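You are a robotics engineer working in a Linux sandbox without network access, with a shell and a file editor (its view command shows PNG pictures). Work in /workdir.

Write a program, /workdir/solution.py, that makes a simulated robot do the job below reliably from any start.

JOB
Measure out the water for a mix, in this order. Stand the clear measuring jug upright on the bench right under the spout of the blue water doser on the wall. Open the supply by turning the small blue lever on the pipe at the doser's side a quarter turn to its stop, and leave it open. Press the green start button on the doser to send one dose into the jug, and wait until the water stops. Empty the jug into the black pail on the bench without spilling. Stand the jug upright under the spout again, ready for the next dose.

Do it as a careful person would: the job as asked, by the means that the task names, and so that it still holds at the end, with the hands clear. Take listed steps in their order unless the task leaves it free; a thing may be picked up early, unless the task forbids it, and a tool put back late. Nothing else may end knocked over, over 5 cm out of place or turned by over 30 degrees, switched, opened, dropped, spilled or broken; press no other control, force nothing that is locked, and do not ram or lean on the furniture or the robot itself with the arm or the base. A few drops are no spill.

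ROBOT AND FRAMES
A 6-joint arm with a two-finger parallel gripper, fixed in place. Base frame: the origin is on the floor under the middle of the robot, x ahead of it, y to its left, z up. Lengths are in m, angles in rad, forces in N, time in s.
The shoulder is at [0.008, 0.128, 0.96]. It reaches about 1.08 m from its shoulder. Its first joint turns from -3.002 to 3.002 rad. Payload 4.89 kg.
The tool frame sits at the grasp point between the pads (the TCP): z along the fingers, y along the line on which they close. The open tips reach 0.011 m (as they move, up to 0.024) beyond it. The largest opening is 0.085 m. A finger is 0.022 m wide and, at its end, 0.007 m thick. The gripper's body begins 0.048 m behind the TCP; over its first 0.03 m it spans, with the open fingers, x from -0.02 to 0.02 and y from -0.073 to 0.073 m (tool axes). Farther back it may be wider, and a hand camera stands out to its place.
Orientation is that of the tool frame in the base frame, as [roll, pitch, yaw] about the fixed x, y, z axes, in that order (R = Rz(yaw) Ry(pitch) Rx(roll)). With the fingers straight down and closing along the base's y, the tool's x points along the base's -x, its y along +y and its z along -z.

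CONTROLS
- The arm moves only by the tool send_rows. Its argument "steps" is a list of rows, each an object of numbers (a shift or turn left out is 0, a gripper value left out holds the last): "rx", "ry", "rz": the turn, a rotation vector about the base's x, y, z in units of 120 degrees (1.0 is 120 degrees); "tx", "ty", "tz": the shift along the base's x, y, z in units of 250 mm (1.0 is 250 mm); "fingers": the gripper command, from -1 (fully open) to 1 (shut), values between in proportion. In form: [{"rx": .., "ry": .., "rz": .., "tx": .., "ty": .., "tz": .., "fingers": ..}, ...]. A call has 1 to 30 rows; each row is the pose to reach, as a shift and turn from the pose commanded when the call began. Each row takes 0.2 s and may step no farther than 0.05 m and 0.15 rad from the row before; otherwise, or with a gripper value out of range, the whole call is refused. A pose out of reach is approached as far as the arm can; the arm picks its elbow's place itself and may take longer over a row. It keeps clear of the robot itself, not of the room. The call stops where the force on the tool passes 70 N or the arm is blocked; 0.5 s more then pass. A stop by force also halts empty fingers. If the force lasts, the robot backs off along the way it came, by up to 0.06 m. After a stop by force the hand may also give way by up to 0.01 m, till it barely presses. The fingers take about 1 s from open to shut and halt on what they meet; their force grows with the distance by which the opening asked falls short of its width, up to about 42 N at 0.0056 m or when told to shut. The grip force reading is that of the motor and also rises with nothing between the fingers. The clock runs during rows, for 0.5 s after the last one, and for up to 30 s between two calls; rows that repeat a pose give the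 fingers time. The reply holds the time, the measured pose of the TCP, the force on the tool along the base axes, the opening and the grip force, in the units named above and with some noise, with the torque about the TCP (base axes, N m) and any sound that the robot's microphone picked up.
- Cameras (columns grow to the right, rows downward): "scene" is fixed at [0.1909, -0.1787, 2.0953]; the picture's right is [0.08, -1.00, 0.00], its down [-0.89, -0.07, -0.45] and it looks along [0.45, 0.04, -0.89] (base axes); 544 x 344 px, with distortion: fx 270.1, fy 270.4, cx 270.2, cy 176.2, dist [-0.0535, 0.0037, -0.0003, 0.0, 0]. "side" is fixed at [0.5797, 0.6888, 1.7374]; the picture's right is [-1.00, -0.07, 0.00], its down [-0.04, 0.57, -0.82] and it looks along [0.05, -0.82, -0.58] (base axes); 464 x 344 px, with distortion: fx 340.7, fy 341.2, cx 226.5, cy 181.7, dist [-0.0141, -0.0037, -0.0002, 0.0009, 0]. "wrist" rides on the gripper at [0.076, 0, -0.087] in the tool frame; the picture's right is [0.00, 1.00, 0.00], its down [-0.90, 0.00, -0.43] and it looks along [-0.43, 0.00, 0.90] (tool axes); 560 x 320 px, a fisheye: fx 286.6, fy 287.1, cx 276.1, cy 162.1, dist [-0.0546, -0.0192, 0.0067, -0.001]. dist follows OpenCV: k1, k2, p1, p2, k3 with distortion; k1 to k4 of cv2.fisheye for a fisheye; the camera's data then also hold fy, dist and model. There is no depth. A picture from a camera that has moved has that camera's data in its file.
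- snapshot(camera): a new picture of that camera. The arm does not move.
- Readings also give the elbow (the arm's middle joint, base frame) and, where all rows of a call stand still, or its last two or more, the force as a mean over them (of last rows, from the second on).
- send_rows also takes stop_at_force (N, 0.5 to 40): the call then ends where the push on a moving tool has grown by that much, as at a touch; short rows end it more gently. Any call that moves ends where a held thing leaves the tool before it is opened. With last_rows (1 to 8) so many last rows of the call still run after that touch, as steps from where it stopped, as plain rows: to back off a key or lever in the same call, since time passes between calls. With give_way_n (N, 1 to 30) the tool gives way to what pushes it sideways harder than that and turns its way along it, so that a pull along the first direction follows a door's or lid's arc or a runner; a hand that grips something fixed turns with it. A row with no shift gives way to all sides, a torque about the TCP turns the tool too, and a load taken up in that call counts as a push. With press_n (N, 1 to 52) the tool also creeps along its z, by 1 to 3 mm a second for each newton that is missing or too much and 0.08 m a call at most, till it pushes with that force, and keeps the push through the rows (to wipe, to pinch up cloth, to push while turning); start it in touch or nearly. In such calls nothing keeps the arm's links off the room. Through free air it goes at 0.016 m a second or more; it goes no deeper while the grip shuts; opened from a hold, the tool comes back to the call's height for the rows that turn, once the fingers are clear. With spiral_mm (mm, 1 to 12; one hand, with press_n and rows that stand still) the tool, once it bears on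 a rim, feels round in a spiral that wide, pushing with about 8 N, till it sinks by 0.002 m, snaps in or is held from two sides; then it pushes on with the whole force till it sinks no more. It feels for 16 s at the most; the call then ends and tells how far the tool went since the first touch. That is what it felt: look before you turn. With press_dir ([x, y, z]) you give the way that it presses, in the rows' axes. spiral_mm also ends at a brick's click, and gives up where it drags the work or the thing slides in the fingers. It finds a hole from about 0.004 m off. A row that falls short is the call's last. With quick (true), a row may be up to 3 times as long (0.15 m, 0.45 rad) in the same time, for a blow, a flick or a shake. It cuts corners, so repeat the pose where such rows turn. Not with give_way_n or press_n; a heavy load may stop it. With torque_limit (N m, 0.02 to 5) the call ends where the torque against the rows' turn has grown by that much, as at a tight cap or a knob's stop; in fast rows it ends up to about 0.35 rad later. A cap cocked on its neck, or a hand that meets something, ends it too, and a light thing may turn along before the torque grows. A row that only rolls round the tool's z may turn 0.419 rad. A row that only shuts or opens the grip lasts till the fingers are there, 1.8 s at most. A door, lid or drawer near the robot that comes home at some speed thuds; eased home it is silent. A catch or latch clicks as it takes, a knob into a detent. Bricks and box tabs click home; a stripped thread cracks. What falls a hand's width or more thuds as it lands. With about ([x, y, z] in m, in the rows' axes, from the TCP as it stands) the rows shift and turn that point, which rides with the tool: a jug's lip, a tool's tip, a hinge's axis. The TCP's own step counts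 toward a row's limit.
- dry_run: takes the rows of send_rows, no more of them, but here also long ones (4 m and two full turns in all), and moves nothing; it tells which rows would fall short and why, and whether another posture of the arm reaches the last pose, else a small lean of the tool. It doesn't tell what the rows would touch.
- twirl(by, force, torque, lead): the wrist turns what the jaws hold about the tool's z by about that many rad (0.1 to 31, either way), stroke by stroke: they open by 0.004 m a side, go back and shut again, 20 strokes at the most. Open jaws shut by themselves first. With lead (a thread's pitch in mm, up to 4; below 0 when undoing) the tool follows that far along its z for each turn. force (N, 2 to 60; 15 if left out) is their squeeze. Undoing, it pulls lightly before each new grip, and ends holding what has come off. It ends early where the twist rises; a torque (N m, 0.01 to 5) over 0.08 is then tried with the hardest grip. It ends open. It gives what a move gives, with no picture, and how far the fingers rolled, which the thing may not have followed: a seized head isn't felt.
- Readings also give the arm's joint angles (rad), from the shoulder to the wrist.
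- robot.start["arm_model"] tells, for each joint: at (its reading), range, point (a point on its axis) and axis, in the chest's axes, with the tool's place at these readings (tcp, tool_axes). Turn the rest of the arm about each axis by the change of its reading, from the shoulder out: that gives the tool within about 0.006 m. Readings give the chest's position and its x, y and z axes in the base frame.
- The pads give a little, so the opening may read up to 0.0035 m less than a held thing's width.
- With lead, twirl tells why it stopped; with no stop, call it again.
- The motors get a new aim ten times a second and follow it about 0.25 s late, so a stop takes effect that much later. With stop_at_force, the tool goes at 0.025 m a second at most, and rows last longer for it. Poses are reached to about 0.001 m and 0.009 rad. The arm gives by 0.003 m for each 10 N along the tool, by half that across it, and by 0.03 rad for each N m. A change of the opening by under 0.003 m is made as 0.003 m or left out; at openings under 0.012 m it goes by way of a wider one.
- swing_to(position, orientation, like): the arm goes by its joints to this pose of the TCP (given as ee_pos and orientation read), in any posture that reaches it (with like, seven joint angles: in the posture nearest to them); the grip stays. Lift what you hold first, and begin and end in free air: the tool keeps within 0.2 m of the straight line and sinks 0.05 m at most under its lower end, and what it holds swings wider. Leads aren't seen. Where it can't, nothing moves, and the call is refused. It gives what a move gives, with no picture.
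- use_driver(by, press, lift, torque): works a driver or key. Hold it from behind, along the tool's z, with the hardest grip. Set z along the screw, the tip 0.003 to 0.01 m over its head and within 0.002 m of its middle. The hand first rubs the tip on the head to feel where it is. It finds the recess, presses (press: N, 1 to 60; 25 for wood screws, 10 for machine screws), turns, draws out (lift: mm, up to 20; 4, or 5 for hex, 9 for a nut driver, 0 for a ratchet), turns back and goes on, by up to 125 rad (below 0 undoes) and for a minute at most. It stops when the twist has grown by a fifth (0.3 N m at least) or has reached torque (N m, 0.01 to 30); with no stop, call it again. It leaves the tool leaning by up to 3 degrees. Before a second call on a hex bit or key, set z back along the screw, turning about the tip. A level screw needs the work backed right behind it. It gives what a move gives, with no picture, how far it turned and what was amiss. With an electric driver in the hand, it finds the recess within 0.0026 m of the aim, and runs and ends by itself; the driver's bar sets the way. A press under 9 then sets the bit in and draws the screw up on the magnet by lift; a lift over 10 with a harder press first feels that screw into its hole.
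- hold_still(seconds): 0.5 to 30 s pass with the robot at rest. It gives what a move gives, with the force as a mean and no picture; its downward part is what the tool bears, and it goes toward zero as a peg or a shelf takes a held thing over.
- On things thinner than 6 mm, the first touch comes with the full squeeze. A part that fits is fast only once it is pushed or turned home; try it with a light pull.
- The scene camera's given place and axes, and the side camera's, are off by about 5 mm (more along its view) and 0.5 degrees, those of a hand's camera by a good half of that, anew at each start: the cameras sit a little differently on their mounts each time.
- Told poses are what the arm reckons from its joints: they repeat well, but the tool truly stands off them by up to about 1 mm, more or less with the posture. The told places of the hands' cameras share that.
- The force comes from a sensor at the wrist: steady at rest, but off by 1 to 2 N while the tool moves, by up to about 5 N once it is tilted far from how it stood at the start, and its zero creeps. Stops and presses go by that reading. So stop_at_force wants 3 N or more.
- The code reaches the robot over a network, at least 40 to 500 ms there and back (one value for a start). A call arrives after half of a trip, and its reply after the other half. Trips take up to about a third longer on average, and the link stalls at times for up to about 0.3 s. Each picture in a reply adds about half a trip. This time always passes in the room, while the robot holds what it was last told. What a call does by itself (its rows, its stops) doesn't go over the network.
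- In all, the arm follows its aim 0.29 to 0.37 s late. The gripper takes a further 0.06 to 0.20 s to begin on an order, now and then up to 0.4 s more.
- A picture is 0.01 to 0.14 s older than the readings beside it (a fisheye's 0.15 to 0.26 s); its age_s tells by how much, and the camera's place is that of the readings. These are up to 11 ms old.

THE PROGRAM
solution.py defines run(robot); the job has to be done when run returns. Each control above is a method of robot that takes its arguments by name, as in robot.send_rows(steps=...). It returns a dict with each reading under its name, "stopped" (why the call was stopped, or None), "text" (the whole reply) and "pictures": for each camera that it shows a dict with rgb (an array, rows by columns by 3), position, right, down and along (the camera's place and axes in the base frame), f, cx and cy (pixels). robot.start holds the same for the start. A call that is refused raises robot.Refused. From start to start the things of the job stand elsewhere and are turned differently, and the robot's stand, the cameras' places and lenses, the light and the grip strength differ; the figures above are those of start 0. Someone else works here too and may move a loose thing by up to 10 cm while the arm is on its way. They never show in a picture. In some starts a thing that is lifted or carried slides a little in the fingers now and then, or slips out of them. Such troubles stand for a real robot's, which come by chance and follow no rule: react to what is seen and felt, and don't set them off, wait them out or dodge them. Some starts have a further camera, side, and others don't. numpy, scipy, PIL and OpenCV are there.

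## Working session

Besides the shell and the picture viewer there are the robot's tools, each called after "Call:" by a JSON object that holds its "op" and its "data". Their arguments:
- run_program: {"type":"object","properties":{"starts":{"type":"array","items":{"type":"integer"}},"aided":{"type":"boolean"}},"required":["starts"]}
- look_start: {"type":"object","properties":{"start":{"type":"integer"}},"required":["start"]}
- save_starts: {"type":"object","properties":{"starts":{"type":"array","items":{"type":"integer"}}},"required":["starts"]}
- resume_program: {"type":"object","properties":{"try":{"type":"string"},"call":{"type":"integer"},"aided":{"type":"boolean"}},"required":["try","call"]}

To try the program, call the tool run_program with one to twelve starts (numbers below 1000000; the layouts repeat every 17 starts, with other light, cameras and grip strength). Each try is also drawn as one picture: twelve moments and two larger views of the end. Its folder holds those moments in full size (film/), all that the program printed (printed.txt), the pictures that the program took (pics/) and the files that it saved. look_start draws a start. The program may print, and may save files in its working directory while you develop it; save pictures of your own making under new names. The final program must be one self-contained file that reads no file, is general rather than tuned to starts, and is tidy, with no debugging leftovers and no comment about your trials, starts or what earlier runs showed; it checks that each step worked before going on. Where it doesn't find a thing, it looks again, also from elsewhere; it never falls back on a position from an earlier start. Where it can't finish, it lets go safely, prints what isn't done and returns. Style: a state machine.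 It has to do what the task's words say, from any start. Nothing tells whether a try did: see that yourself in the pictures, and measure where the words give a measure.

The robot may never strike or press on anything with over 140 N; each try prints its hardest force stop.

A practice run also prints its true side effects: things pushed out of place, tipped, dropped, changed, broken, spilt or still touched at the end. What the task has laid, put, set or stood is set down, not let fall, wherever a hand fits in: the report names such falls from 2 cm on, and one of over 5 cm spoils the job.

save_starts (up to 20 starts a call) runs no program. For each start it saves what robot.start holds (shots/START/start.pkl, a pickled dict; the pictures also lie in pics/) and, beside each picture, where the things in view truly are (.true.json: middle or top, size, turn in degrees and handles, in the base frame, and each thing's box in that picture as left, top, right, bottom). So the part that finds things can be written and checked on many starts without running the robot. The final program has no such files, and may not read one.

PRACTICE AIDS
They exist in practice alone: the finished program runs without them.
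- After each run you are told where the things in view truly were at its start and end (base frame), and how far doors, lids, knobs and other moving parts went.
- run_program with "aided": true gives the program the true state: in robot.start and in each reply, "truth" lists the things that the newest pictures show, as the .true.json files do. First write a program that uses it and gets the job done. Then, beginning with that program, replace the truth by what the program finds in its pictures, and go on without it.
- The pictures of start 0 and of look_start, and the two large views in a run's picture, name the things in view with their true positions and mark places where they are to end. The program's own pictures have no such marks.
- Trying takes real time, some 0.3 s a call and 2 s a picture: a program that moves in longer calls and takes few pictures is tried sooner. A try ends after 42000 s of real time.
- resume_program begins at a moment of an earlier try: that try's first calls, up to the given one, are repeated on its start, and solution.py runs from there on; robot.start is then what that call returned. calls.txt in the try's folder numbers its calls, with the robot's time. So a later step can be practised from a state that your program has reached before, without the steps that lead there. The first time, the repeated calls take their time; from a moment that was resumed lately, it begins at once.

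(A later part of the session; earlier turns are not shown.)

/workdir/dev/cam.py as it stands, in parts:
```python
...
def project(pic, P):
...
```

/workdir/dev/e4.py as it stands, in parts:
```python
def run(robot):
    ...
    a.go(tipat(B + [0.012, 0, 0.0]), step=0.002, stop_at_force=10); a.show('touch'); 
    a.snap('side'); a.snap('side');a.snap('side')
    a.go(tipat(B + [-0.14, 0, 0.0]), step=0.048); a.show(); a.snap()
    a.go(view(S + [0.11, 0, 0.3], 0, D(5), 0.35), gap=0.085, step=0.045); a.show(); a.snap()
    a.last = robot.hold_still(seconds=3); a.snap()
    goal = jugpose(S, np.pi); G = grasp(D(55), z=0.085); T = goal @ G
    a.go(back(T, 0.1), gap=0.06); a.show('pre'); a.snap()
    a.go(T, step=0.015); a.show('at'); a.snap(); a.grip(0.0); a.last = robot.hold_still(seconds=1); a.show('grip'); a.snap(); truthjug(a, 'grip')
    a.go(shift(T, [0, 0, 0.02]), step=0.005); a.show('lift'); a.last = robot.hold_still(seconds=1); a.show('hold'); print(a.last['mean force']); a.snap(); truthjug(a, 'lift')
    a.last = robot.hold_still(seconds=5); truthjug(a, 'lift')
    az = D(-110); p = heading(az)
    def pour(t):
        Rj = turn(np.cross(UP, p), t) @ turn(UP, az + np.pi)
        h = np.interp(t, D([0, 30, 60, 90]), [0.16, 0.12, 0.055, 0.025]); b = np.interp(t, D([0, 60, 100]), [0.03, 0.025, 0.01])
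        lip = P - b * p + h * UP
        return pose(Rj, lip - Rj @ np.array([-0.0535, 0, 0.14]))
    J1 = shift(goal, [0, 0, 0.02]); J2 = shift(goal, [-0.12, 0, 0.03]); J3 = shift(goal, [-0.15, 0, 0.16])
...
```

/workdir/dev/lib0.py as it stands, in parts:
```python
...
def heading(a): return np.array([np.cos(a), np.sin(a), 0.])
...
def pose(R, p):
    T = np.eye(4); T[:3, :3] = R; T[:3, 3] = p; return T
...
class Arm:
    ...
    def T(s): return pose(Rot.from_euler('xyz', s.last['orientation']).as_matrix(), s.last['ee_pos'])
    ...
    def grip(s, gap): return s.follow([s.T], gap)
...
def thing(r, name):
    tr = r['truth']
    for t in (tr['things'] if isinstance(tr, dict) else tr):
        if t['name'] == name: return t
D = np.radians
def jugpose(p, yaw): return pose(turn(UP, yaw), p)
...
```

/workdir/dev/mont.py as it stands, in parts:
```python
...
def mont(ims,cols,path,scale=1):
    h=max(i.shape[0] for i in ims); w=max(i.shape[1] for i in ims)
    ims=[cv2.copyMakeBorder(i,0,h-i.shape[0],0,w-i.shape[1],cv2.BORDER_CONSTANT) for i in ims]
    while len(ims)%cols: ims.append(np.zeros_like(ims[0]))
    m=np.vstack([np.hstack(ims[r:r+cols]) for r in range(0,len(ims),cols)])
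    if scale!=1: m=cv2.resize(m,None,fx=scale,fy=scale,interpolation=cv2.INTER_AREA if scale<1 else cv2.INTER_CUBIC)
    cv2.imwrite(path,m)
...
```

View /workdir/v/m.png

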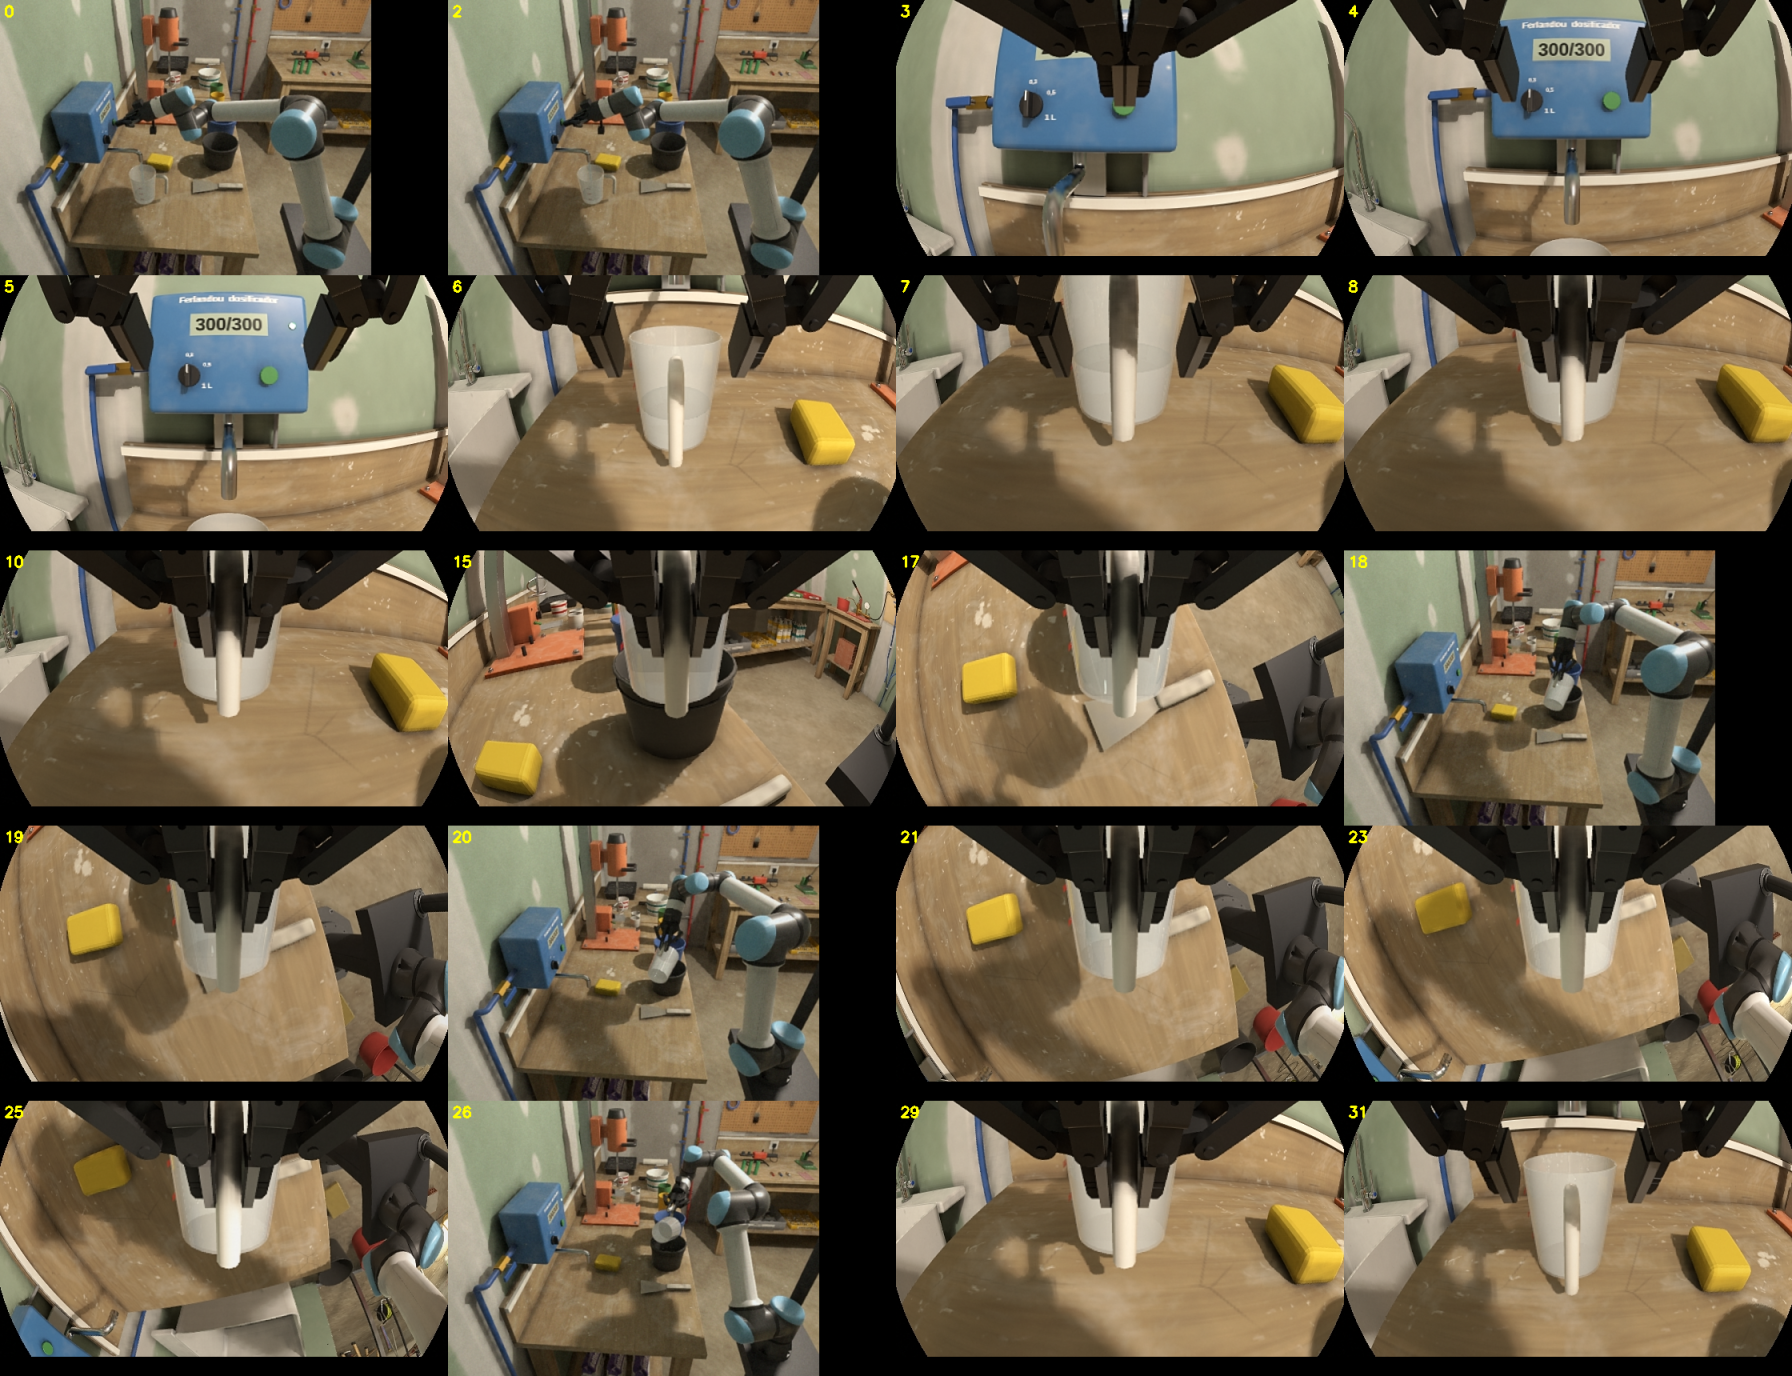

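```bash
cd /workdir/dev; cat > /tmp/t.py <<'E'
import sys; sys.path.insert(0,'/workdir/dev')
from cam import *; import pickle; from mont import mont
from lib0 import *
L3=pickle.load(open('/workdir/runs/003_start0/log.pkl','rb'))
L4=pickle.load(open('/workdir/runs/004_start0/log.pkl','rb'))
L5=pickle.load(open('/workdir/runs/005_start0/log.pkl','rb'))
def crop(pic,c,w,k):
    u,v=project(pic,c); u0,v0=int(u-w),int(v-w)
    M=np.array([[k,0,-u0*k+(k-1)/2],[0,k,-v0*k+(k-1)/2]],float)
    im=cv2.warpAffine(pic['rgb'][...,::-1],M,(2*w*k,2*w*k),flags=cv2.INTER_CUBIC)
    return im,lambda P:project(pic,P)@M[:,:2].T+M[:,2]
ims=[]
def hand(pic,T,w=55,k=5):
    im,f=crop(pic,T[:3,:3]@[0,0,-.1]+T[:3,3],w,k)
    im=(255*(im/255)**.6).astype(np.uint8)
    for c,r in [((0,0,.01),.013),((0,0,-.075),.043),((0,0,-.145),.043),((0,0,-.242),.05),((.076,0,-.095),.028),((.05,0,-.125),.025)]:
        P=T[:3,:3]@c+T[:3,3];p=f(P);rr=np.linalg.norm(f(P+r*pic['right'])-p)
        cv2.circle(im,tuple(p.astype(int)),int(rr),(0,0,255),1)
    ims.append(im)
hand(L4[2]['pic'],L4[2]['T'])
s=pickle.load(open('/workdir/shots/8/start.pkl','rb')); hand(s['pictures']['side'],pose(Rot.from_euler('xyz',s['orientation']).as_matrix(),s['ee_pos']))
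s=pickle.load(open('/workdir/shots/1/start.pkl','rb')); hand(s['pictures']['scene'],pose(Rot.from_euler('xyz',s['orientation']).as_matrix(),s['ee_pos']),68,4)
def jug(pic,c,yaw,w,k):
    im,f=crop(pic,c+[0,0,.07]+.02*heading(yaw),w,k); T=jugpose(c,yaw); t=np.linspace(0,6.28,60)
    def dots(P,col):
        for p in f(P@T[:3,:3].T+T[:3,3]): cv2.circle(im,tuple(np.round(p).astype(int)),1,col,-1)
    dots(np.c_[.0535*np.cos(t),.0535*np.sin(t),0*t+.14],(0,0,255)); dots(np.c_[.043*np.cos(t),.043*np.sin(t),0*t],(0,0,255))
    for x in np.arange(.05,.121,.01): dots(np.array([[x,0,z] for z in np.arange(0.01,.141,.01)]),(255,0,0))
    ims.append(im[::-1,::-1].copy())
jug(L3[9]['pic'],np.array([.7905,-.1492+.003,.86]),np.pi,135,2)
L2=pickle.load(open('/workdir/runs/002_start0/log.pkl','rb'))
jug(L2[2]['pic'],np.array([.457,-.001-.003,.86]),D(76),135,2)
jug(L2[1]['pic'],np.array([.457,-.001-.003,.86]),D(76),135,2)
mont(ims,3,'/workdir/v/m.png')
E
python3 /tmp/t.py
```

```text
(no output)
```

View /workdir/v/m.png

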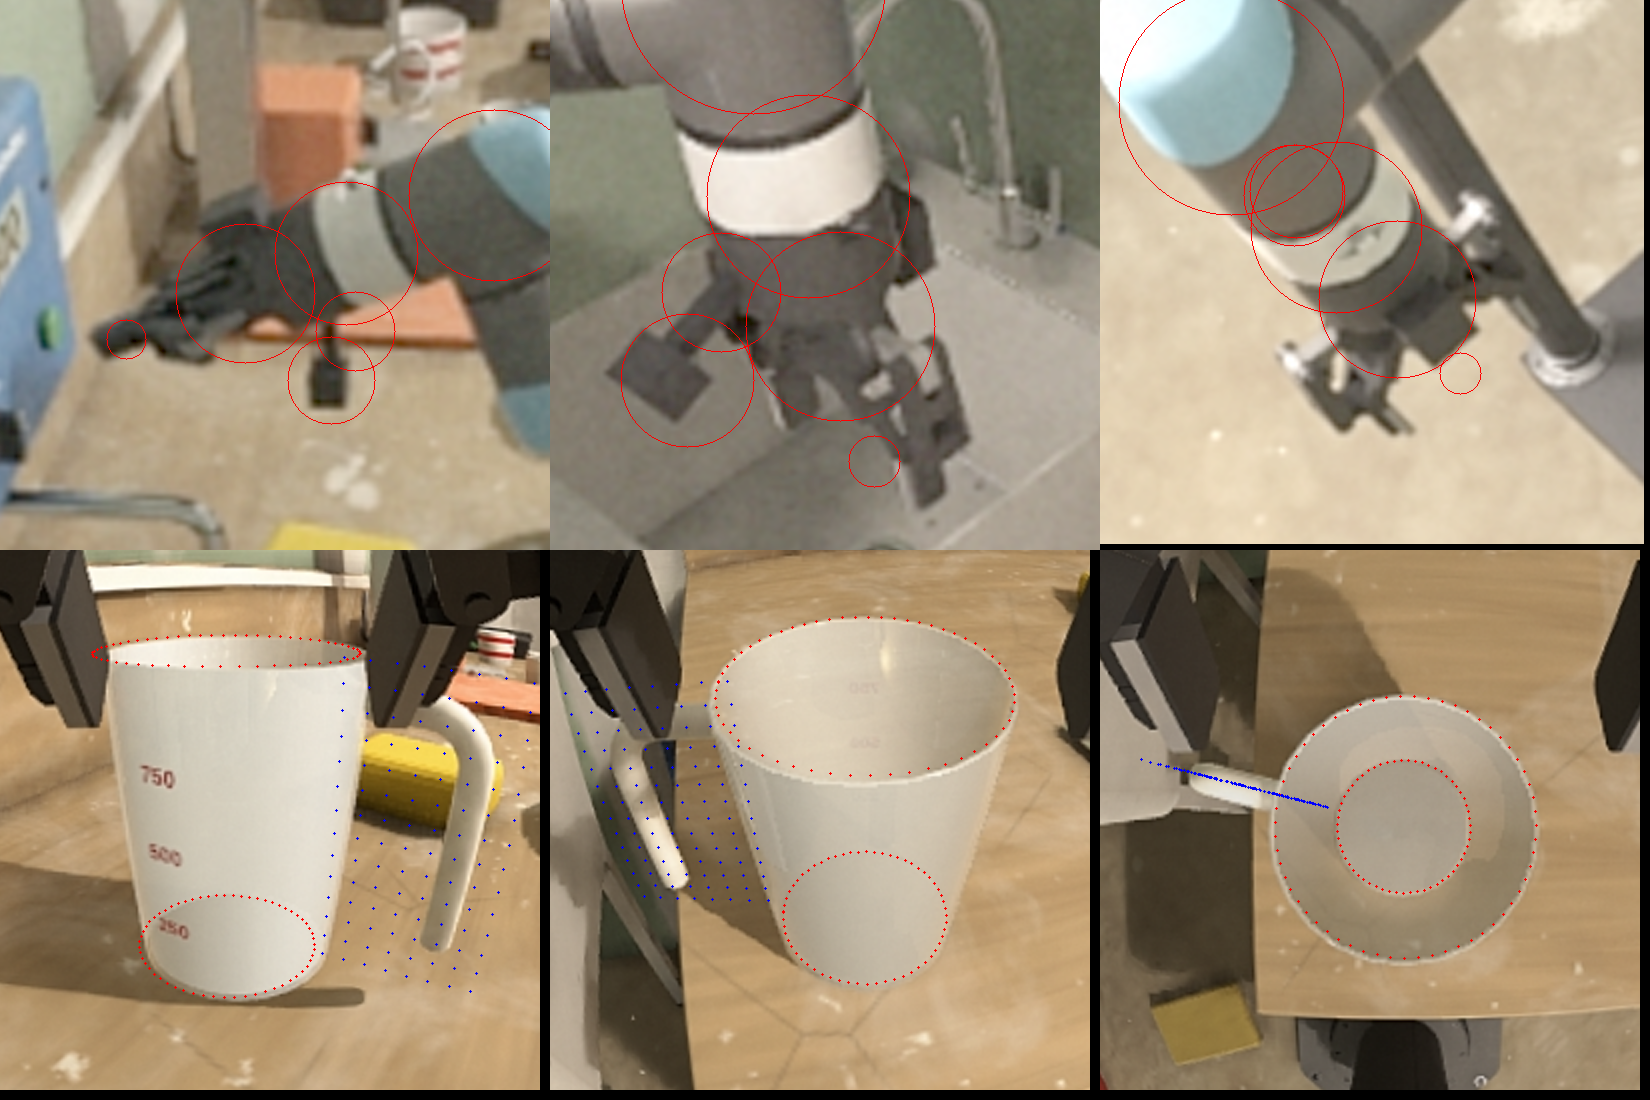

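```bash
cd /workdir/dev; cat > p1_geom.py <<'E'
"""Measure out one dose of water with a jug and empty it into the black pail.

The job is a state machine (class Job). It is helped by an arm with a clearance
check (Arm, Room) and by model-based vision (Picture and the functions below it).

A tool pose is [x, y, z, azimuth, dip, roll]: the fingers point along the azimuth,
dipped below the horizon. A jug pose is [x, y, z, yaw, tilt]: the middle of its foot,
the way its handle points, and how far it is tipped away from the handle.
"""
from collections import namedtuple

import cv2
import numpy as np
from scipy.optimize import least_squares
from scipy.spatial.transform import Rotation

deg = np.radians
UP = np.array([0.0, 0.0, 1.0])

# The hand, in the tool frame.
OPEN, AJAR, SHUT = 0.085, 0.055, 0.0
TIP_REACH, FINGER_HALF_WIDTH, SHUT_HALF_THICKNESS = 0.024, 0.011, 0.014
CAMERA_PLACE, CAMERA_LEAN = np.array([0.076, 0.0, -0.087]), np.arctan2(0.43, 0.90)

# The doser's parts, from the spot of the bench under its spout; x points into the wall.
FACE_X = 0.11
BUTTON, BUTTON_RADIUS = np.array([0.101, -0.06, 0.34]), 0.0125
DISPLAY, DISPLAY_HALF = np.array([0.108, 0.0, 0.42]), (0.06, 0.018)
LAMP = np.array([0.108, -0.10, 0.42])
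LEVER_PIVOT = np.array([0.167, 0.23, 0.36])
LEVER_LENGTH, LEVER_HALF_WIDTH = 0.063, 0.0085
FITTINGS = np.array([  # boxes as lower and upper corner
    [[0.235, -3.0, -1.0], [1.0, 3.0, 2.0]],         # wall
    [[0.11, -0.13, 0.28], [0.25, 0.13, 0.48]],      # housing
    [[0.09, 0.04, 0.32], [0.11, 0.08, 0.36]],       # dial
    [[-0.01, -0.01, 0.235], [0.15, 0.01, 0.275]],   # spout arm
    [[-0.01, -0.01, 0.195], [0.01, 0.01, 0.25]],    # spout nozzle
    [[0.165, 0.13, 0.345], [0.24, 0.34, 0.425]]])   # valve and pipe
BENCH_X, BENCH_Y = (-0.47, 0.18), (-0.70, 0.25)     # the part of the bench that is searched

# The vessels: radius at the foot and at the rim, and height.
Vessel = namedtuple("Vessel", "foot rim height")
JUG, PAIL = Vessel(0.045, 0.0548, 0.14), Vessel(0.068, 0.087, 0.13)
HANDLE = np.array([[0.058, 0, 0.12], [0.084, 0, 0.119], [0.099, 0, 0.104], [0.095, 0, 0.025]])
HANDLE_RADIUS = 0.0075

# A way to hold the jug: the TCP in the jug's frame, and the tool's azimuth and dip there.
Grip = namedtuple("Grip", "place azimuth dip")


class Trouble(Exception):
    """A step cannot be carried out."""


class Slipped(Exception):
    """The jug has left the fingers."""


# ---------------------------------------------------------------- geometry

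def wrap(angle):
    return (angle + np.pi) % (2 * np.pi) - np.pi


def heading(angle):
    return np.stack([np.cos(angle), np.sin(angle), np.zeros_like(angle, dtype=float)], -1)


def unit(v):
    return v / (np.linalg.norm(v, axis=-1, keepdims=True) + 1e-12)


def dot(a, b):
    return np.sum(a * b, -1)


def tool_axes(pose):
    return Rotation.from_euler("ZYZ", pose[..., 3:6] + [0, np.pi / 2, 0]).as_matrix()


def jug_axes(jug):
    return Rotation.from_euler("ZY", jug[..., 3:5] * [1, -1]).as_matrix()


def shifted(pose, by):
    return np.r_[pose[:3] + by, pose[3:]]


def backed(pose, distance):
    return shifted(pose, -distance * tool_axes(pose)[:, 2])


def viewpoint(target, distance, azimuth, dip, roll=0.0):
    """The tool pose from which the wrist camera looks straight at the target."""
    pose = np.r_[target, azimuth, dip + CAMERA_LEAN, roll]
    along = np.array([-np.sin(CAMERA_LEAN), 0, np.cos(CAMERA_LEAN)])
    return shifted(pose, -tool_axes(pose) @ (CAMERA_PLACE + distance * along))


def handle_grip(dip, azimuth=np.pi):
    pads = 0.005 * tool_axes(np.r_[0, 0, 0, azimuth, dip, 0])[:, 2]
    return Grip(np.array([0.098, 0, 0.087]) - pads, azimuth, dip)


def tool_for(jug, grip):
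    return np.r_[jug[:3] + jug_axes(jug) @ grip.place, jug[3] + grip.azimuth, grip.dip + jug[4], 0]


def jug_for(pose, grip):
    angles = pose[..., 3:5] - [grip.azimuth, grip.dip]
    axes = jug_axes(np.concatenate([pose[..., :3], angles], -1))
    return np.concatenate([pose[..., :3] - axes @ grip.place, angles], -1)


def along_line(stops, share):
    """Points at these shares of a line through evenly spaced stops."""
    knots = np.linspace(0, 1, len(stops))
    return np.stack([np.interp(share, knots, column) for column in np.transpose(stops)], -1)


def jug_surface():
    """Points on the jug's wall and handle, in its own frame."""
    ring = heading(np.linspace(0, 2 * np.pi, 16, endpoint=False))
    wall = [ring * np.interp(s, [0, 1], JUG[:2]) + s * JUG.height * UP for s in np.linspace(0, 1, 6)]
    return np.vstack(wall + [along_line(HANDLE, np.linspace(0, 1, 10))])


def pacing(stops, step, swing):
    """How many rows it takes to get to each stop, at this shift and turn a row."""
    legs = np.diff(stops, axis=0)
    rows = np.maximum(np.linalg.norm(legs[:, :3], axis=1) / step,
                      np.linalg.norm(legs[:, 3:], axis=1) / swing)
    return np.r_[0, np.cumsum(rows + 1e-6)]


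def sample(stops, knots, at):
    return np.stack([np.interp(at, knots, column) for column in np.transpose(stops)], -1)


def trace(stops):
    """Poses close together along a path."""
    knots = pacing(stops, 0.015, 0.08)
    return sample(stops, knots, np.linspace(0, knots[-1], int(knots[-1]) + 2))
E
cat > p2_arm.py <<'E'


# ---------------------------------------------------------------- arm and room

class Arm:
    """Moves the tool along paths of poses, and knows where that puts the links."""

    def __init__(self, robot):
        self.robot, self.reply, self.gap = robot, robot.start, OPEN
        model, chest = robot.start["arm_model"], np.array(robot.start["chest position"])
        point, axis = np.array(model["point"]), np.array(model["axis"])
        span = lambda a, b: np.linalg.norm(point[a] - point[b])
        off_axis = lambda p: np.linalg.norm(np.cross(p, axis[1]))
        self.base = chest + point[0]
        self.upper, self.fore = off_axis(point[3] - point[1]), off_axis(point[4] - point[3])
        self.sideways = (point[[1, 3, 5]] - point[0]) @ axis[1]
        self.knuckle = abs((point[6] - point[5]) @ axis[5])
        self.hand = abs((model["tcp"] - point[5]) @ axis[6])
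        self.limits = np.array(model["range"])[[0, 1, 3, 4, 5, 6]]
        x, y, z = self.measured_axes().T
        azimuth = np.arctan2(y[1], y[0]) - np.pi / 2
        dip = np.arctan2(-z[2], z @ heading(azimuth))
        self.pose = np.r_[self.reply["ee_pos"], wrap(azimuth), dip, 0]

    def measured_axes(self):
        return Rotation.from_euler("xyz", self.reply["orientation"]).as_matrix()

    def posture(self, poses):
        """Joint angles and link ends for tool poses, with the elbow up."""
        axes = tool_axes(poses)
        x, y, z = np.moveaxis(axes, -1, 0)
        wrist = poses[:, :3] - self.hand * z
        away = wrist - self.base
        radius = np.maximum(np.hypot(away[:, 0], away[:, 1]), self.sideways[2])
        pan = np.arctan2(away[:, 1], away[:, 0]) - np.arcsin(self.sideways[2] / radius)
        out, side = heading(pan), heading(pan + np.pi / 2)
        link = unit(np.cross(z, side))
        knuckle = wrist - self.knuckle * link
        r, h = dot(knuckle - self.base, out), knuckle[:, 2] - self.base[2]
        a, b = self.upper, self.fore
        bend = np.arccos(np.clip((r * r + h * h - a * a - b * b) / (2 * a * b), -1, 1))
        lift = np.arctan2(r, h) - np.arctan2(b * np.sin(bend), a + b * np.cos(bend))
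        pitch = lift + bend + np.arctan2(link[:, 2], dot(link, out))
        twist = np.arctan2(dot(link, y), -dot(link, x))
        twist += 2 * np.pi * np.round((pan - poses[:, 3] + poses[:, 5] - twist) / (2 * np.pi))
        angles = np.stack([pan, lift, bend, pitch, np.arccos(dot(z, side)), twist], -1)
        elbow = self.base + a * (np.sin(lift)[:, None] * out + np.cos(lift)[:, None] * UP)
        chain = [self.base + self.sideways[0] * side, elbow + self.sideways[0] * side,
                 elbow + self.sideways[1] * side,
                 knuckle + (self.sideways[1] - self.sideways[2]) * side, knuckle, wrist]
        return angles, np.stack(chain, 1)

    def leeway(self, poses):
        """The least angle left to a joint's limit or to a singular posture."""
        q = self.posture(poses)[0]
        return min((q - self.limits[:, 0]).min(), (self.limits[:, 1] - q).min(),
                   q[:, 2].min() - 0.25, q[:, 4].min() - 0.25, np.pi - 0.25 - q[:, 4].max())

    def balls(self, poses, gap):
        """Centres and radii of balls that cover the hand and the links."""
        half = gap / 2
        hand = [[0, 0, -z, 0.043] for z in (0.085, 0.115, 0.15, 0.19, 0.23, 0.26)]
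        hand += [[0.078, 0, -0.094, 0.024], [0.05, 0, -0.12, 0.025], [-0.04, 0, -0.12, 0.025]]
        for s in (-1, 1):
            hand += [[0, s * (half + 0.006), 0.012, 0.013], [0, s * (half + 0.008), -0.01, 0.014],
                     [0, s * (half + 0.012), -0.035, 0.022], [0, s * (0.035 + half / 3), -0.068, 0.025]]
        hand = np.array(hand)
        centres = [poses[:, None, :3] + hand[:, :3] @ np.swapaxes(tool_axes(poses), 1, 2)]
        radii = [hand[:, 3]]
        chain = self.posture(poses)[1]
        for i, shares, radius in ((0, np.linspace(0, 1, 8), 0.06), (1, (0.5, 1.2), 0.062),
                                  (2, np.linspace(0, 1, 9), 0.046), (3, (-0.1, 0.4, 1), 0.048),
                                  (4, (-0.15, 0.5), 0.046)):
            shares = np.array(shares)[None, :, None]
            centres.append(chain[:, i, None] * (1 - shares) + chain[:, i + 1, None] * shares)
            radii.append(np.full(shares.size, radius))
        return np.concatenate(centres, 1), np.concatenate(radii)

    def send(self, poses, **options):
        """One call of rows. Returns why it stopped, or None."""
        turns = Rotation.from_matrix(tool_axes(poses) @ self.measured_axes().T).as_rotvec() / deg(120)
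        shifts = (poses[:, :3] - self.reply["ee_pos"]) / 0.25
        rows = [dict(zip(("rx", "ry", "rz", "tx", "ty", "tz", "fingers"),
                         map(float, (*turn, *shift, 1 - 2 * self.gap / OPEN))))
                for turn, shift in zip(turns, shifts)]
        try:
            self.reply = self.robot.send_rows(steps=rows, **options)
        except self.robot.Refused as refusal:
            raise Trouble(f"a move was refused: {refusal}") from None
        passed = trace(np.vstack([self.pose, poses]))
        miss = (np.linalg.norm(passed[:, :3] - self.reply["ee_pos"], axis=1)
                + 0.2 * np.linalg.norm(tool_axes(passed) - self.measured_axes(), axis=(1, 2)))
        nearest = passed[np.argmin(miss)] if self.reply["stopped"] else poses[-1]
        self.pose = np.r_[self.reply["ee_pos"], nearest[3:]]
        return self.reply["stopped"]

    def glide(self, stops, step=0.036, swing=0.11, **options):
        """Go through the stops, easing in and out. Returns why it stopped, or None."""
        stops = np.vstack([self.pose, stops])
        knots = pacing(stops, step, swing)
        ends = np.linspace(0, knots[-1], int(knots[-1] // 27) + 2)
        for begin, end in zip(ends, ends[1:]):
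            count = np.arange(1, int(np.ceil(end - begin)) + 4)
            pace = np.cumsum(np.minimum(np.minimum(count, count[::-1]), 4))
            stopped = self.send(sample(stops, knots, begin + (end - begin) * pace / pace[-1]), **options)
            if stopped:
                return stopped
        return None

    def set_gap(self, gap):
        self.gap = gap
        self.send(self.pose[None])

    def rest(self, seconds):
        """Stand still. Returns the mean force on the tool."""
        self.reply = self.robot.hold_still(seconds=seconds)
        return np.array(self.reply["mean force"])


class Room:
    """What has been found of the workplace, and how far things keep from it."""

    def __init__(self):
        self.doser = None  # x, y, z of the spot under the spout, and the wall's yaw
        self.jug = None    # its pose, while it stands
        self.pail = None   # the middle of its foot

    def at(self, offset):
        """A point given from the spot under the spout, in the base frame."""
        return self.doser[:3] + Rotation.from_euler("z", self.doser[3]).apply(offset)

    def local(self, points):
        return (points - self.doser[:3]) @ Rotation.from_euler("z", self.doser[3]).as_matrix()

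    def distance(self, points, bench=True, jug=True):
        """From each point to the nearest known thing."""
        if self.doser is None:
            return np.full(points.shape[:-1], np.inf)
        local = self.local(points)
        beyond = np.maximum(FITTINGS[:, 0] - local[..., None, :], local[..., None, :] - FITTINGS[:, 1])
        gaps = [np.linalg.norm(np.maximum(beyond, 0), axis=-1).min(-1)]
        if bench:
            gaps.append(local[..., 2] - 0.03)
        for place, vessel in ((self.pail, PAIL), (self.jug if jug else None, JUG)):
            if place is not None:
                d = points - place[:3]
                wall = np.interp(d[..., 2], [0, vessel.height], vessel[:2])
                gaps.append(np.hypot(np.maximum(np.hypot(d[..., 0], d[..., 1]) - wall, 0),
                                     np.maximum(d[..., 2] - vessel.height, 0)))
        if jug and self.jug is not None:
            handle = self.jug[:3] + along_line(HANDLE, np.linspace(0, 1, 10)) @ jug_axes(self.jug).T
            gaps.append(np.linalg.norm(points[..., None, :] - handle, axis=-1).min(-1) - HANDLE_RADIUS)
        return np.min(gaps, 0)
E
cat > /tmp/t.py <<'E'
import pickle
exec(open('/workdir/dev/p1_geom.py').read()+open('/workdir/dev/p2_arm.py').read())
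np.set_printoptions(precision=3,suppress=True,linewidth=160)
class R: pass
for i in (0,1,8):
    r=R(); r.start=pickle.load(open(f'/workdir/shots/{i}/start.pkl','rb'))
    a=Arm(r); print(a.pose,a.posture(a.pose[None])[0],r.start['joint angles'],a.upper,a.fore,a.sideways,a.knuckle,a.hand)
print(a.posture(np.array([[0.4572, -0.4136, 1.1767,deg(-110),deg(165),0],[0.5176, -0.2466, 1.0999,deg(-110),deg(55),0],[0.4804, 0.0932, 0.953,deg(-104),deg(90),0]]))[0])
# pour leeway map
g=handle_grip(deg(55))
for P in [(.362,-.464),(.572,-.364),(.367,-.545),(.526,-.514),(.422,-.323),(.62,-.55),(.33,-.27),(.65,-.3),(.4,-.64)]:
    out=[]
    for az in range(-50,-200,-15):
        ps=[]
        for t in np.arange(0,111,10):
            j=np.r_[0,0,0,deg(az)-np.pi,deg(t)]
            j[:3]=np.r_[P,.99+np.interp(t,[0,30,60,90],[.16,.12,.055,.025])]-0.02*heading(deg(az))-jug_axes(j)@[-.055,0,.14]
            ps.append(tool_for(j,g))
        out.append(a.leeway(np.array(ps)))
    print(P,np.array(out))
E
python3 /tmp/t.py
```

```text
[ 0.302  0.242  1.376 -0.002  1.571  0.   ] [[ 0.384 -0.218  1.119  0.901  1.571  0.385]] [0.384, -0.216, 0.0, 1.119, 0.901, 1.571, 0.386] 0.42495527535014654 0.3920322796685524 [0.138 0.007 0.134] 0.09993698 0.24203319999999998
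[ 0.249 -0.298  1.376 -0.001  1.571  0.   ] [[-1.396 -0.197  1.104  0.908  1.571 -1.395]] [-1.396, -0.195, 0.0, 1.103, 0.908, 1.571, -1.396] 0.42503593082547614 0.3919081436878193 [0.138 0.007 0.134] 0.10000751000000002 0.24201685
[ 0.375 -0.103  1.376  0.006  1.569  0.   ] [[-0.734 -0.244  1.138  0.895  1.569 -0.74 ]] [-0.731, -0.244, 0.0, 1.136, 0.895, 1.573, -0.737] 0.4249811230981951 0.391990160590521 [0.138 0.007 0.134] 0.09999026999999999 0.24207105999999995
[[-1.297  0.705  0.735  0.189  0.972  0.184]
 [-0.488  0.05   1.768  1.914  2.175  1.402]
 [-0.098 -0.081  2.153  2.073  1.571  1.717]]
(0.362, -0.464) [-0.25  -0.25  -0.193  0.202  0.46   0.674  0.49   0.305  0.127  0.014]
(0.572, -0.364) [-0.25  -0.25  -0.25  -0.066  0.449  0.351  0.164 -0.25  -0.25  -0.25 ]
(0.367, -0.545) [-0.25  -0.25  -0.25  -0.25  -0.25   0.187  0.483  0.291  0.111 -0.25 ]
(0.526, -0.514) [-0.25  -0.25  -0.25  -0.25  -0.25  -0.056  0.275 -0.25  -0.25  -0.25 ]
(0.422, -0.323) [0.437 0.478 0.609 0.739 0.71  0.551 0.376 0.2   0.049 0.034]
(0.62, -0.55) [-0.25 -0.25 -0.25 -0.25 -0.25 -0.25 -0.25 -0.25 -0.25 -0.25]
(0.33, -0.27) [0.287 0.378 0.498 0.646 0.711 0.705 0.555 0.409 0.266 0.123]
(0.65, -0.3) [-0.25  -0.25  -0.25  -0.25   0.413  0.221 -0.25  -0.25  -0.25  -0.25 ]
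(0.4, -0.64) [-0.25  -0.25  -0.25  -0.25  -0.25  -0.25  -0.25   0.248 -0.25  -0.25 ]
```

```bash
cd /workdir/dev; cat > /tmp/t.py <<'E'
import pickle
exec(open('/workdir/dev/p1_geom.py').read()+open('/workdir/dev/p2_arm.py').read())
np.set_printoptions(precision=2,suppress=True,linewidth=160)
class R: pass
r=R(); r.start=pickle.load(open(f'/workdir/shots/0/start.pkl','rb')); a=Arm(r)
for dist in (.45,.6,.7,.73,.76,.8):
  P=np.r_[.06,0]+dist*heading(deg(-48))[:2]; print(dist,P)
  for dip in (25,35,45,55,70):
    g=handle_grip(deg(dip)); out=[]
    for az in range(-50,-230,-5):
        ps=[]
        for t in np.arange(0,101,10):
            j=np.r_[0,0,0,deg(az)-np.pi,deg(t)]
            j[:3]=np.r_[P,.99+np.interp(t,[0,30,60,90],[.15,.11,.05,.02])]-0.02*heading(deg(az))-jug_axes(j)@[-.055,0,.14]
            ps.append(tool_for(j,g))
        out.append((round(a.leeway(np.array(ps)),2),az))
    ok=[z for l,z in out if l>0.03]
    print('   dip',dip,max(out),(ok[0],ok[-1]) if ok else None)
E
python3 /tmp/t.py | sed 's/np.float64//'
```

```text
0.45 [ 0.36 -0.33]
   dip 25 ((0.46), -145) (-50, -190)
   dip 35 ((0.58), -150) (-50, -200)
   dip 45 ((0.6), -135) (-50, -225)
   dip 55 ((0.72), -105) (-50, -225)
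   dip 70 ((0.83), -105) (-50, -225)
0.6 [ 0.46 -0.45]
   dip 25 ((0.47), -85) (-50, -155)
   dip 35 ((0.54), -150) (-50, -160)
   dip 45 ((0.56), -130) (-65, -165)
   dip 55 ((0.63), -115) (-85, -170)
   dip 70 ((0.55), -115) (-90, -185)
0.7 [ 0.53 -0.52]
   dip 25 ((0.32), -140) (-100, -140)
   dip 35 ((0.42), -140) (-115, -145)
   dip 45 ((0.49), -135) (-120, -145)
   dip 55 ((0.41), -130) (-120, -150)
   dip 70 ((0.28), -135) (-125, -150)
0.73 [ 0.55 -0.54]
   dip 25 ((0.27), -135) (-115, -140)
   dip 35 ((0.41), -135) (-125, -140)
   dip 45 ((0.42), -135) (-125, -140)
   dip 55 ((0.37), -135) (-130, -145)
   dip 70 ((0.2), -140) (-135, -150)
0.76 [ 0.57 -0.56]
   dip 25 ((0.18), -135) (-130, -135)
   dip 35 ((0.22), -135) (-130, -135)
   dip 45 ((0.21), -135) (-135, -135)
   dip 55 ((0.13), -135) (-135, -140)
   dip 70 ((0.13), -140) (-140, -140)
0.8 [ 0.6  -0.59]
   dip 25 ((-0.25), -50) None
   dip 35 ((-0.25), -50) None
   dip 45 ((-0.25), -50) None
   dip 55 ((-0.25), -50) None
   dip 70 ((-0.25), -50) None
```

```bash
cd /workdir/dev; cat > aided_job.py <<'E'


MARGIN, LEEWAY = 0.012, 0.04
CARRY_HEIGHT = 0.03


class Job:
    def __init__(self, robot):
        self.robot, self.arm, self.room = robot, Arm(robot), Room()
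        self.grip = None
        self.truth = {}
        self.note(robot.start)

    def note(self, r):
        for t in r.get("truth", []): self.truth[t["name"]] = t
        t = self.truth.get("measuring jug")
        if t and self.grip is None:
            yaw = deg(t["yaw"]); c = np.array(t["centre"]) - 0.0272 * heading(yaw)
            self.room.jug = np.r_[c[:2], 0.86, yaw, 0]
        self.room.pail = np.r_[self.truth["mixing pail"]["centre"][:2], 0.86]
        self.room.doser = np.r_[self.truth["doser stand"]["top"], 0]

    def look(self, tag, camera="wrist"):
        self.robot.tag = tag
        r = self.robot.snapshot(camera=camera); self.note(r)
        t = self.truth["measuring jug"]; a = self.arm.reply
        print(tag, camera, a["time"], "jug", t["centre"], t["yaw"], t["tilt"], "pail", self.truth["mixing pail"]["centre"][:2], "gap", a["finger_gap"], a["grip_force"], "F", a["wrist_force"], a["moment"])
        if self.grip is not None:
            ax = self.arm.measured_axes(); print("     handle in tool", np.round((np.array(t["handles"][0]) - a["ee_pos"]) @ ax, 3), "centre", np.round((np.array(t["centre"]) - a["ee_pos"]) @ ax, 3))

    def clearance(self, stops, grip=None, jug=True, gap=None):
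        poses = trace(np.array(stops))
        if self.arm.leeway(poses) < LEEWAY:
            return -1.0
        centres, radii = self.arm.balls(poses, self.arm.gap if gap is None else gap)
        least = (self.room.distance(centres, jug=jug and grip is None) - radii).min()
        if grip is not None:
            jugs = jug_for(poses, grip)
            points = jugs[:, None, :3] + jug_surface() @ np.swapaxes(jug_axes(jugs), 1, 2)
            least = min(least, self.room.distance(points, bench=False, jug=False).min())
        return least

    def route(self, goal):
        start = self.arm.pose
        needed = min(MARGIN * 2, self.clearance([start, start]) - 0.003, self.clearance([goal, goal]) - 0.003)
        top = max(start[2], goal[2])
        options = [[goal], [np.r_[start[:2], top, start[3:]], np.r_[goal[:2], top, goal[3:]], goal]]
        if self.room.doser is not None:
            for back, height in ((0.12, 0.28), (0.2, 0.33), (0.27, 0.42)):
                def hub(p):
                    x, y, z = self.room.local(p[:3])
                    return np.r_[self.room.at([min(x, -back), y, max(z, height)]), p[3:]]
                options.append([hub(start), hub(goal), goal])
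        for stops in options:
            if self.clearance([start] + stops) >= max(needed, 0):
                return stops
        return None

    def go(self, stops, **options):
        stopped = self.arm.glide(stops, **options)
        if stopped:
            print("STOP", stopped, self.arm.reply["text"])
            if self.grip is not None and self.arm.reply["finger_gap"] < 0.006: raise Slipped()
            raise Trouble(stopped)

    def travel(self, *goals):
        for goal in goals:
            if self.clearance([goal, goal]) >= MARGIN:
                stops = self.route(goal)
                if stops:
                    return self.go(stops)
        raise Trouble("no clear way")

    def survey(self):
        room = self.room
        self.travel(np.array([0.42, -0.08, 1.33, deg(-5), deg(35), 0])); self.look("doser0")
        aim = room.at([FACE_X, 0.06, 0.42])
        for az, dip, roll in ((-25, 10, 40), (15, 25, -40)):
            self.travel(viewpoint(aim, 0.3, deg(az), deg(dip), deg(roll))); self.look("doser")
        self.panel()
        self.arm.gap = SHUT
        self.travel(viewpoint(room.at([-0.2, -0.08, 0]), 0.58, 0, deg(72))); self.look("overview"); self.look("overview", "scene")
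        return self.take_empty

    def panel(self):
        self.arm.gap = OPEN
        self.travel(viewpoint(self.room.at([FACE_X, 0.0, 0.41]), 0.3, 0, deg(5))); self.look("panel")

    def close_look(self):
        top = self.room.jug[:3] + JUG.height * UP
        self.travel(*[viewpoint(top, 0.24, deg(az), deg(dip)) for dip in (72, 55, 40) for az in (0, -30, 30)])
        self.look("jug")

    def carry_plan(self, jug, grip):
        room = self.room
        goal = np.r_[room.at([0, 0, CARRY_HEIGHT]), room.doser[3] - grip.azimuth, 0]
        start = shifted(jug, CARRY_HEIGHT * UP)
        door = np.r_[room.at([-0.1, 0, CARRY_HEIGHT]), goal[3:]]
        ways = [[start, goal], [start, door, goal]]
        for x, y in ((-0.2, 0.1), (-0.26, 0.12), (-0.2, 0.16), (-0.3, 0.05)):
            spot = room.at([x, y, CARRY_HEIGHT])
            ways.append([start, np.r_[spot, start[3:]], np.r_[spot, goal[3:]], door, goal])
        best = (-1, None)
        for way in ways:
            stops = [tool_for(j, grip) for j in trace(np.array(way))]
            c = self.clearance(stops, grip)
            if c > best[0] + 0.003: best = (c, stops)
            if c > 0.02: break
        return best

    def take(self, grips, reach=0.11):
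        for attempt in range(3):
            jug = self.room.jug.copy()
            best = None
            for grip in grips:
                pan = np.arctan2(jug[1], jug[0] - 0.06) - 0.25
                rel = wrap(jug[3] + grip.azimuth - pan)
                for skew in (0, 0.07, 0.14, 0.2):
                    j = np.r_[jug[:3], pan + rel - np.sign(rel) * skew - grip.azimuth, 0]
                    j[:3] += (jug_axes(jug) - jug_axes(j)) @ grip.place
                    at = tool_for(j, grip)
                    c = self.clearance([backed(at, reach), at], jug=False, gap=AJAR)
                    if c > -1: break
                print("grip", np.round([grip.azimuth, grip.dip, skew, c], 3))
                if best is None or c > best[0] + 0.003: best = (c, grip, j, at)
                if c > MARGIN: break
            c, grip, j, at = best
            if c < 0: raise Trouble("no grip")
            self.arm.gap = AJAR
            stops = self.route(backed(at, reach))
            self.go(stops); self.look("pregrasp")
            if np.abs(self.room.jug - jug)[:3].max() > 0.005:
                print("MOVED"); self.close_look(); continue
            self.go([at], step=0.005, stop_at_force=6); self.look("between"); self.look("between", "scene")
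            if np.abs(self.room.jug - jug)[:3].max() > 0.005:
                print("MOVED"); self.go([backed(at, reach)]); self.close_look(); continue
            self.arm.set_gap(SHUT); zero = self.arm.rest(0.6)
            self.grip = grip; self.look("gripped")
            return j, zero
        raise Trouble("take")

    def set_down(self):
        jug = jug_for(self.arm.pose, self.grip); jug[2] = self.room.doser[2] - 0.012
        self.look("over")
        print("down:", self.arm.glide([tool_for(jug, self.grip)], step=0.003, stop_at_force=4))
        self.look("down")
        self.arm.set_gap(AJAR); self.grip = None
        self.go([backed(self.arm.pose, 0.11)], step=0.025); self.look("released")

    def take_empty(self):
        self.close_look()
        jug, zero = self.take([handle_grip(deg(d)) for d in (90, 70, 55)])
        self.go([shifted(self.arm.pose, CARRY_HEIGHT * UP)], step=0.01)
        print("weight", zero - self.arm.rest(0.8)); self.look("lifted"); self.look("lifted", "scene")
        c, stops = self.carry_plan(jug, self.grip); print("carry", c, len(stops))
        self.go(stops, step=0.022, swing=0.1); self.look("carried", "scene")
        self.set_down()
        return self.valve

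    def jug_view(self):
        self.arm.gap = OPEN
        self.travel(viewpoint(self.room.at([0, 0, 0.11]), 0.27, deg(-25), deg(35))); self.look("check")

    def valve(self):
        room, arm = self.room, self.arm
        self.jug_view()
        self.travel(viewpoint(room.at(LEVER_PIVOT + 0.04 * UP), 0.24, 0, deg(5))); self.look("lever")
        def finger(t, out=0.0):
            spoke, normal = np.array([0, np.sin(t), np.cos(t)]), np.array([0, np.cos(t), -np.sin(t)])
            behind = LEVER_HALF_WIDTH + SHUT_HALF_THICKNESS * abs(normal[1]) + 0.012 * abs(normal[2])
            pose = np.r_[room.at(LEVER_PIVOT + 0.049 * spoke - behind * normal + [0.003 - out, 0, 0]), room.doser[3], deg(15), 0]
            return backed(pose, 0.012)
        arm.gap = SHUT
        self.travel(finger(deg(-12), 0.1)); self.go([finger(deg(-12))], step=0.005, stop_at_force=8)
        for t in range(10, 111, 15):
            self.go([finger(deg(t - 7)), finger(deg(t))], step=0.003); self.note(arm.reply)
            print("lever", t, np.round(room.local(arm.pose[:3]) - LEVER_PIVOT, 4), arm.reply["wrist_force"], [x["now"] for x in arm.reply.get("truth", []) if "valve" in x["name"]])
        self.go([shifted(arm.pose, 0.02 * UP), shifted(arm.pose, [-0.1, 0, 0.02])], step=0.02)
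        arm.gap = OPEN
        self.travel(viewpoint(room.at(LEVER_PIVOT + 0.04 * UP), 0.24, 0, deg(5))); self.look("lever")
        print("valve", self.truth["doser stop valve"]["now"])
        return self.press

    def press(self):
        room, arm = self.room, self.arm
        self.jug_view()
        def finger(depth):
            pose = np.r_[room.at(BUTTON + [depth, 0, 0]), room.doser[3], deg(25), 0]
            return shifted(pose, tool_axes(pose) @ [FINGER_HALF_WIDTH, 0, -TIP_REACH])
        arm.gap = SHUT
        self.travel(finger(-0.06)); self.look("prepress", "scene"); self.go([finger(-0.012)])
        print("press:", arm.glide([finger(0.025)], step=0.003, stop_at_force=12), np.round(room.local(arm.pose[:3]), 4), arm.reply["wrist_force"])
        self.go([finger(-0.06)]); self.panel(); arm.rest(2); self.look("panel")
        return self.pour

    def pour_plan(self, grip, azimuth):
        room = self.room
        jugs = []
        for t in range(0, 106, 5):
            jug = np.r_[0, 0, 0, azimuth - np.pi, deg(t)]
            lip = room.pail + (PAIL.height + np.interp(t, [0, 30, 60, 90], [0.165, 0.125, 0.06, 0.025])) * UP - np.interp(t, [0, 60, 100], [0.05, 0.02, 0.005]) * heading(azimuth)
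            jug[:3] = lip - jug_axes(jug) @ [-JUG.rim, 0, JUG.height]
            jugs.append(tool_for(jug, grip))
        return np.array(jugs)

    def pour(self):
        room, arm = self.room, self.arm
        jug, zero = self.take([handle_grip(deg(55))], 0.1); grip = self.grip
        self.go([shifted(arm.pose, 0.025 * UP)], step=0.006)
        print("weight", zero - arm.rest(0.8)); self.look("lifted")
        yaw = room.doser[3] - np.pi
        out = [tool_for(np.r_[room.at(p), yaw, 0], grip) for p in ([0, 0, 0.025], [-0.1, 0, 0.025], [-0.12, 0, 0.165])]
        self.go(out[1:], step=0.015); self.look("raised"); self.look("raised", "scene")
        for attempt in range(3):
            pail = room.pail.copy()
            plans = [self.pour_plan(grip, deg(az)) for az in range(-80, -170, -5)]
            plan = max(plans, key=lambda p: min(arm.leeway(p), 0.45) - 0.1 * abs(p[0, 3] + 1.9))
            print("pour az", np.degrees(plan[0, 3]), arm.leeway(plan), self.clearance(plan, grip))
            wait = jug_for(plan[0], grip); wait[:3] -= 0.08 * heading(plan[0, 3]); wait[3] += deg(25); wait = tool_for(wait, grip)
            stops = [tool_for(j, grip) for j in trace(jug_for(np.array([arm.pose, wait]), grip))]
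            print("to pail", self.clearance(stops, grip))
            self.go(stops, step=0.018, swing=0.08); self.look("wait"); self.look("wait", "scene")
            if np.abs(room.pail - pail).max() > 0.005: print("PAIL MOVED"); continue
            self.go(plan[:1], step=0.018, swing=0.08); self.look("poised"); self.look("poised", "scene")
            full = arm.rest(0.8)
            self.go(plan[1:10], step=0.015, swing=0.05); self.look("tipped"); self.look("tipped", "scene")
            if np.abs(room.pail - pail).max() > 0.005: print("PAIL MOVED"); self.go(plan[9::-1], step=0.015, swing=0.05); continue
            break
        self.go(plan[10:], swing=0.02); arm.rest(1.5); self.look("emptied"); self.look("emptied", "scene")
        self.go(plan[::-1], swing=0.08); print("poured", arm.rest(0.8) - full); self.look("upright")
        stops = [tool_for(j, grip) for j in trace(jug_for(np.array([arm.pose] + out[::-1]), grip))]
        print("back", self.clearance(stops, grip))
        self.go(stops, step=0.022, swing=0.1)
        self.set_down(); self.jug_view()
        self.travel(viewpoint(room.pail + 0.1 * UP, 0.3, deg(-40), deg(65))); self.look("pail")
        return None

    def run(self):
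        state = self.survey
        while state:
            try:
                state = state()
            except Slipped:
                print("SLIPPED"); self.grip = None; self.arm.rest(1); self.look("slipped"); self.look("slipped", "scene"); self.look("slipped", "side")
                return
            except Trouble as t:
                print("TROUBLE", t); self.look("trouble"); self.look("trouble", "scene"); return


def run(robot):
    Job(robot).run()
E
cat > logger.py <<'E'


import pickle as _pickle, traceback as _tb
class _Logger:
    def __init__(self, robot):
        self._r = robot; self.start = robot.start; self.Refused = robot.Refused; self.log = []; self.tag = ""; self.last = robot.start; self.calls = []
    def __getattr__(self, name):
        f = getattr(self._r, name)
        def call(**kw):
            r = f(**kw)
            if name == "snapshot":
                self.log.append(dict(tag=self.tag, cam=kw["camera"], pic=r["pictures"][kw["camera"]], truth=r.get("truth"), reply={k: v for k, v in self.last.items() if k != "pictures"}, call=len(self.calls) + 1))
            else:
                self.last = r
            self.calls.append((name, {k: v for k, v in r.items() if k != "pictures"}))
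            return r
        return call
_run = run
def run(robot):
    np.set_printoptions(precision=4, suppress=True, linewidth=170)
    lg = _Logger(robot)
    try:
        _run(lg)
    finally:
        _pickle.dump(lg.log, open("log.pkl", "wb")); _pickle.dump((robot.start, lg.calls), open("calls.pkl", "wb"))
        print(" " * 1600)
E
cat p1_geom.py p2_arm.py aided_job.py logger.py > ../solution.py
```

```text
(no output)
```

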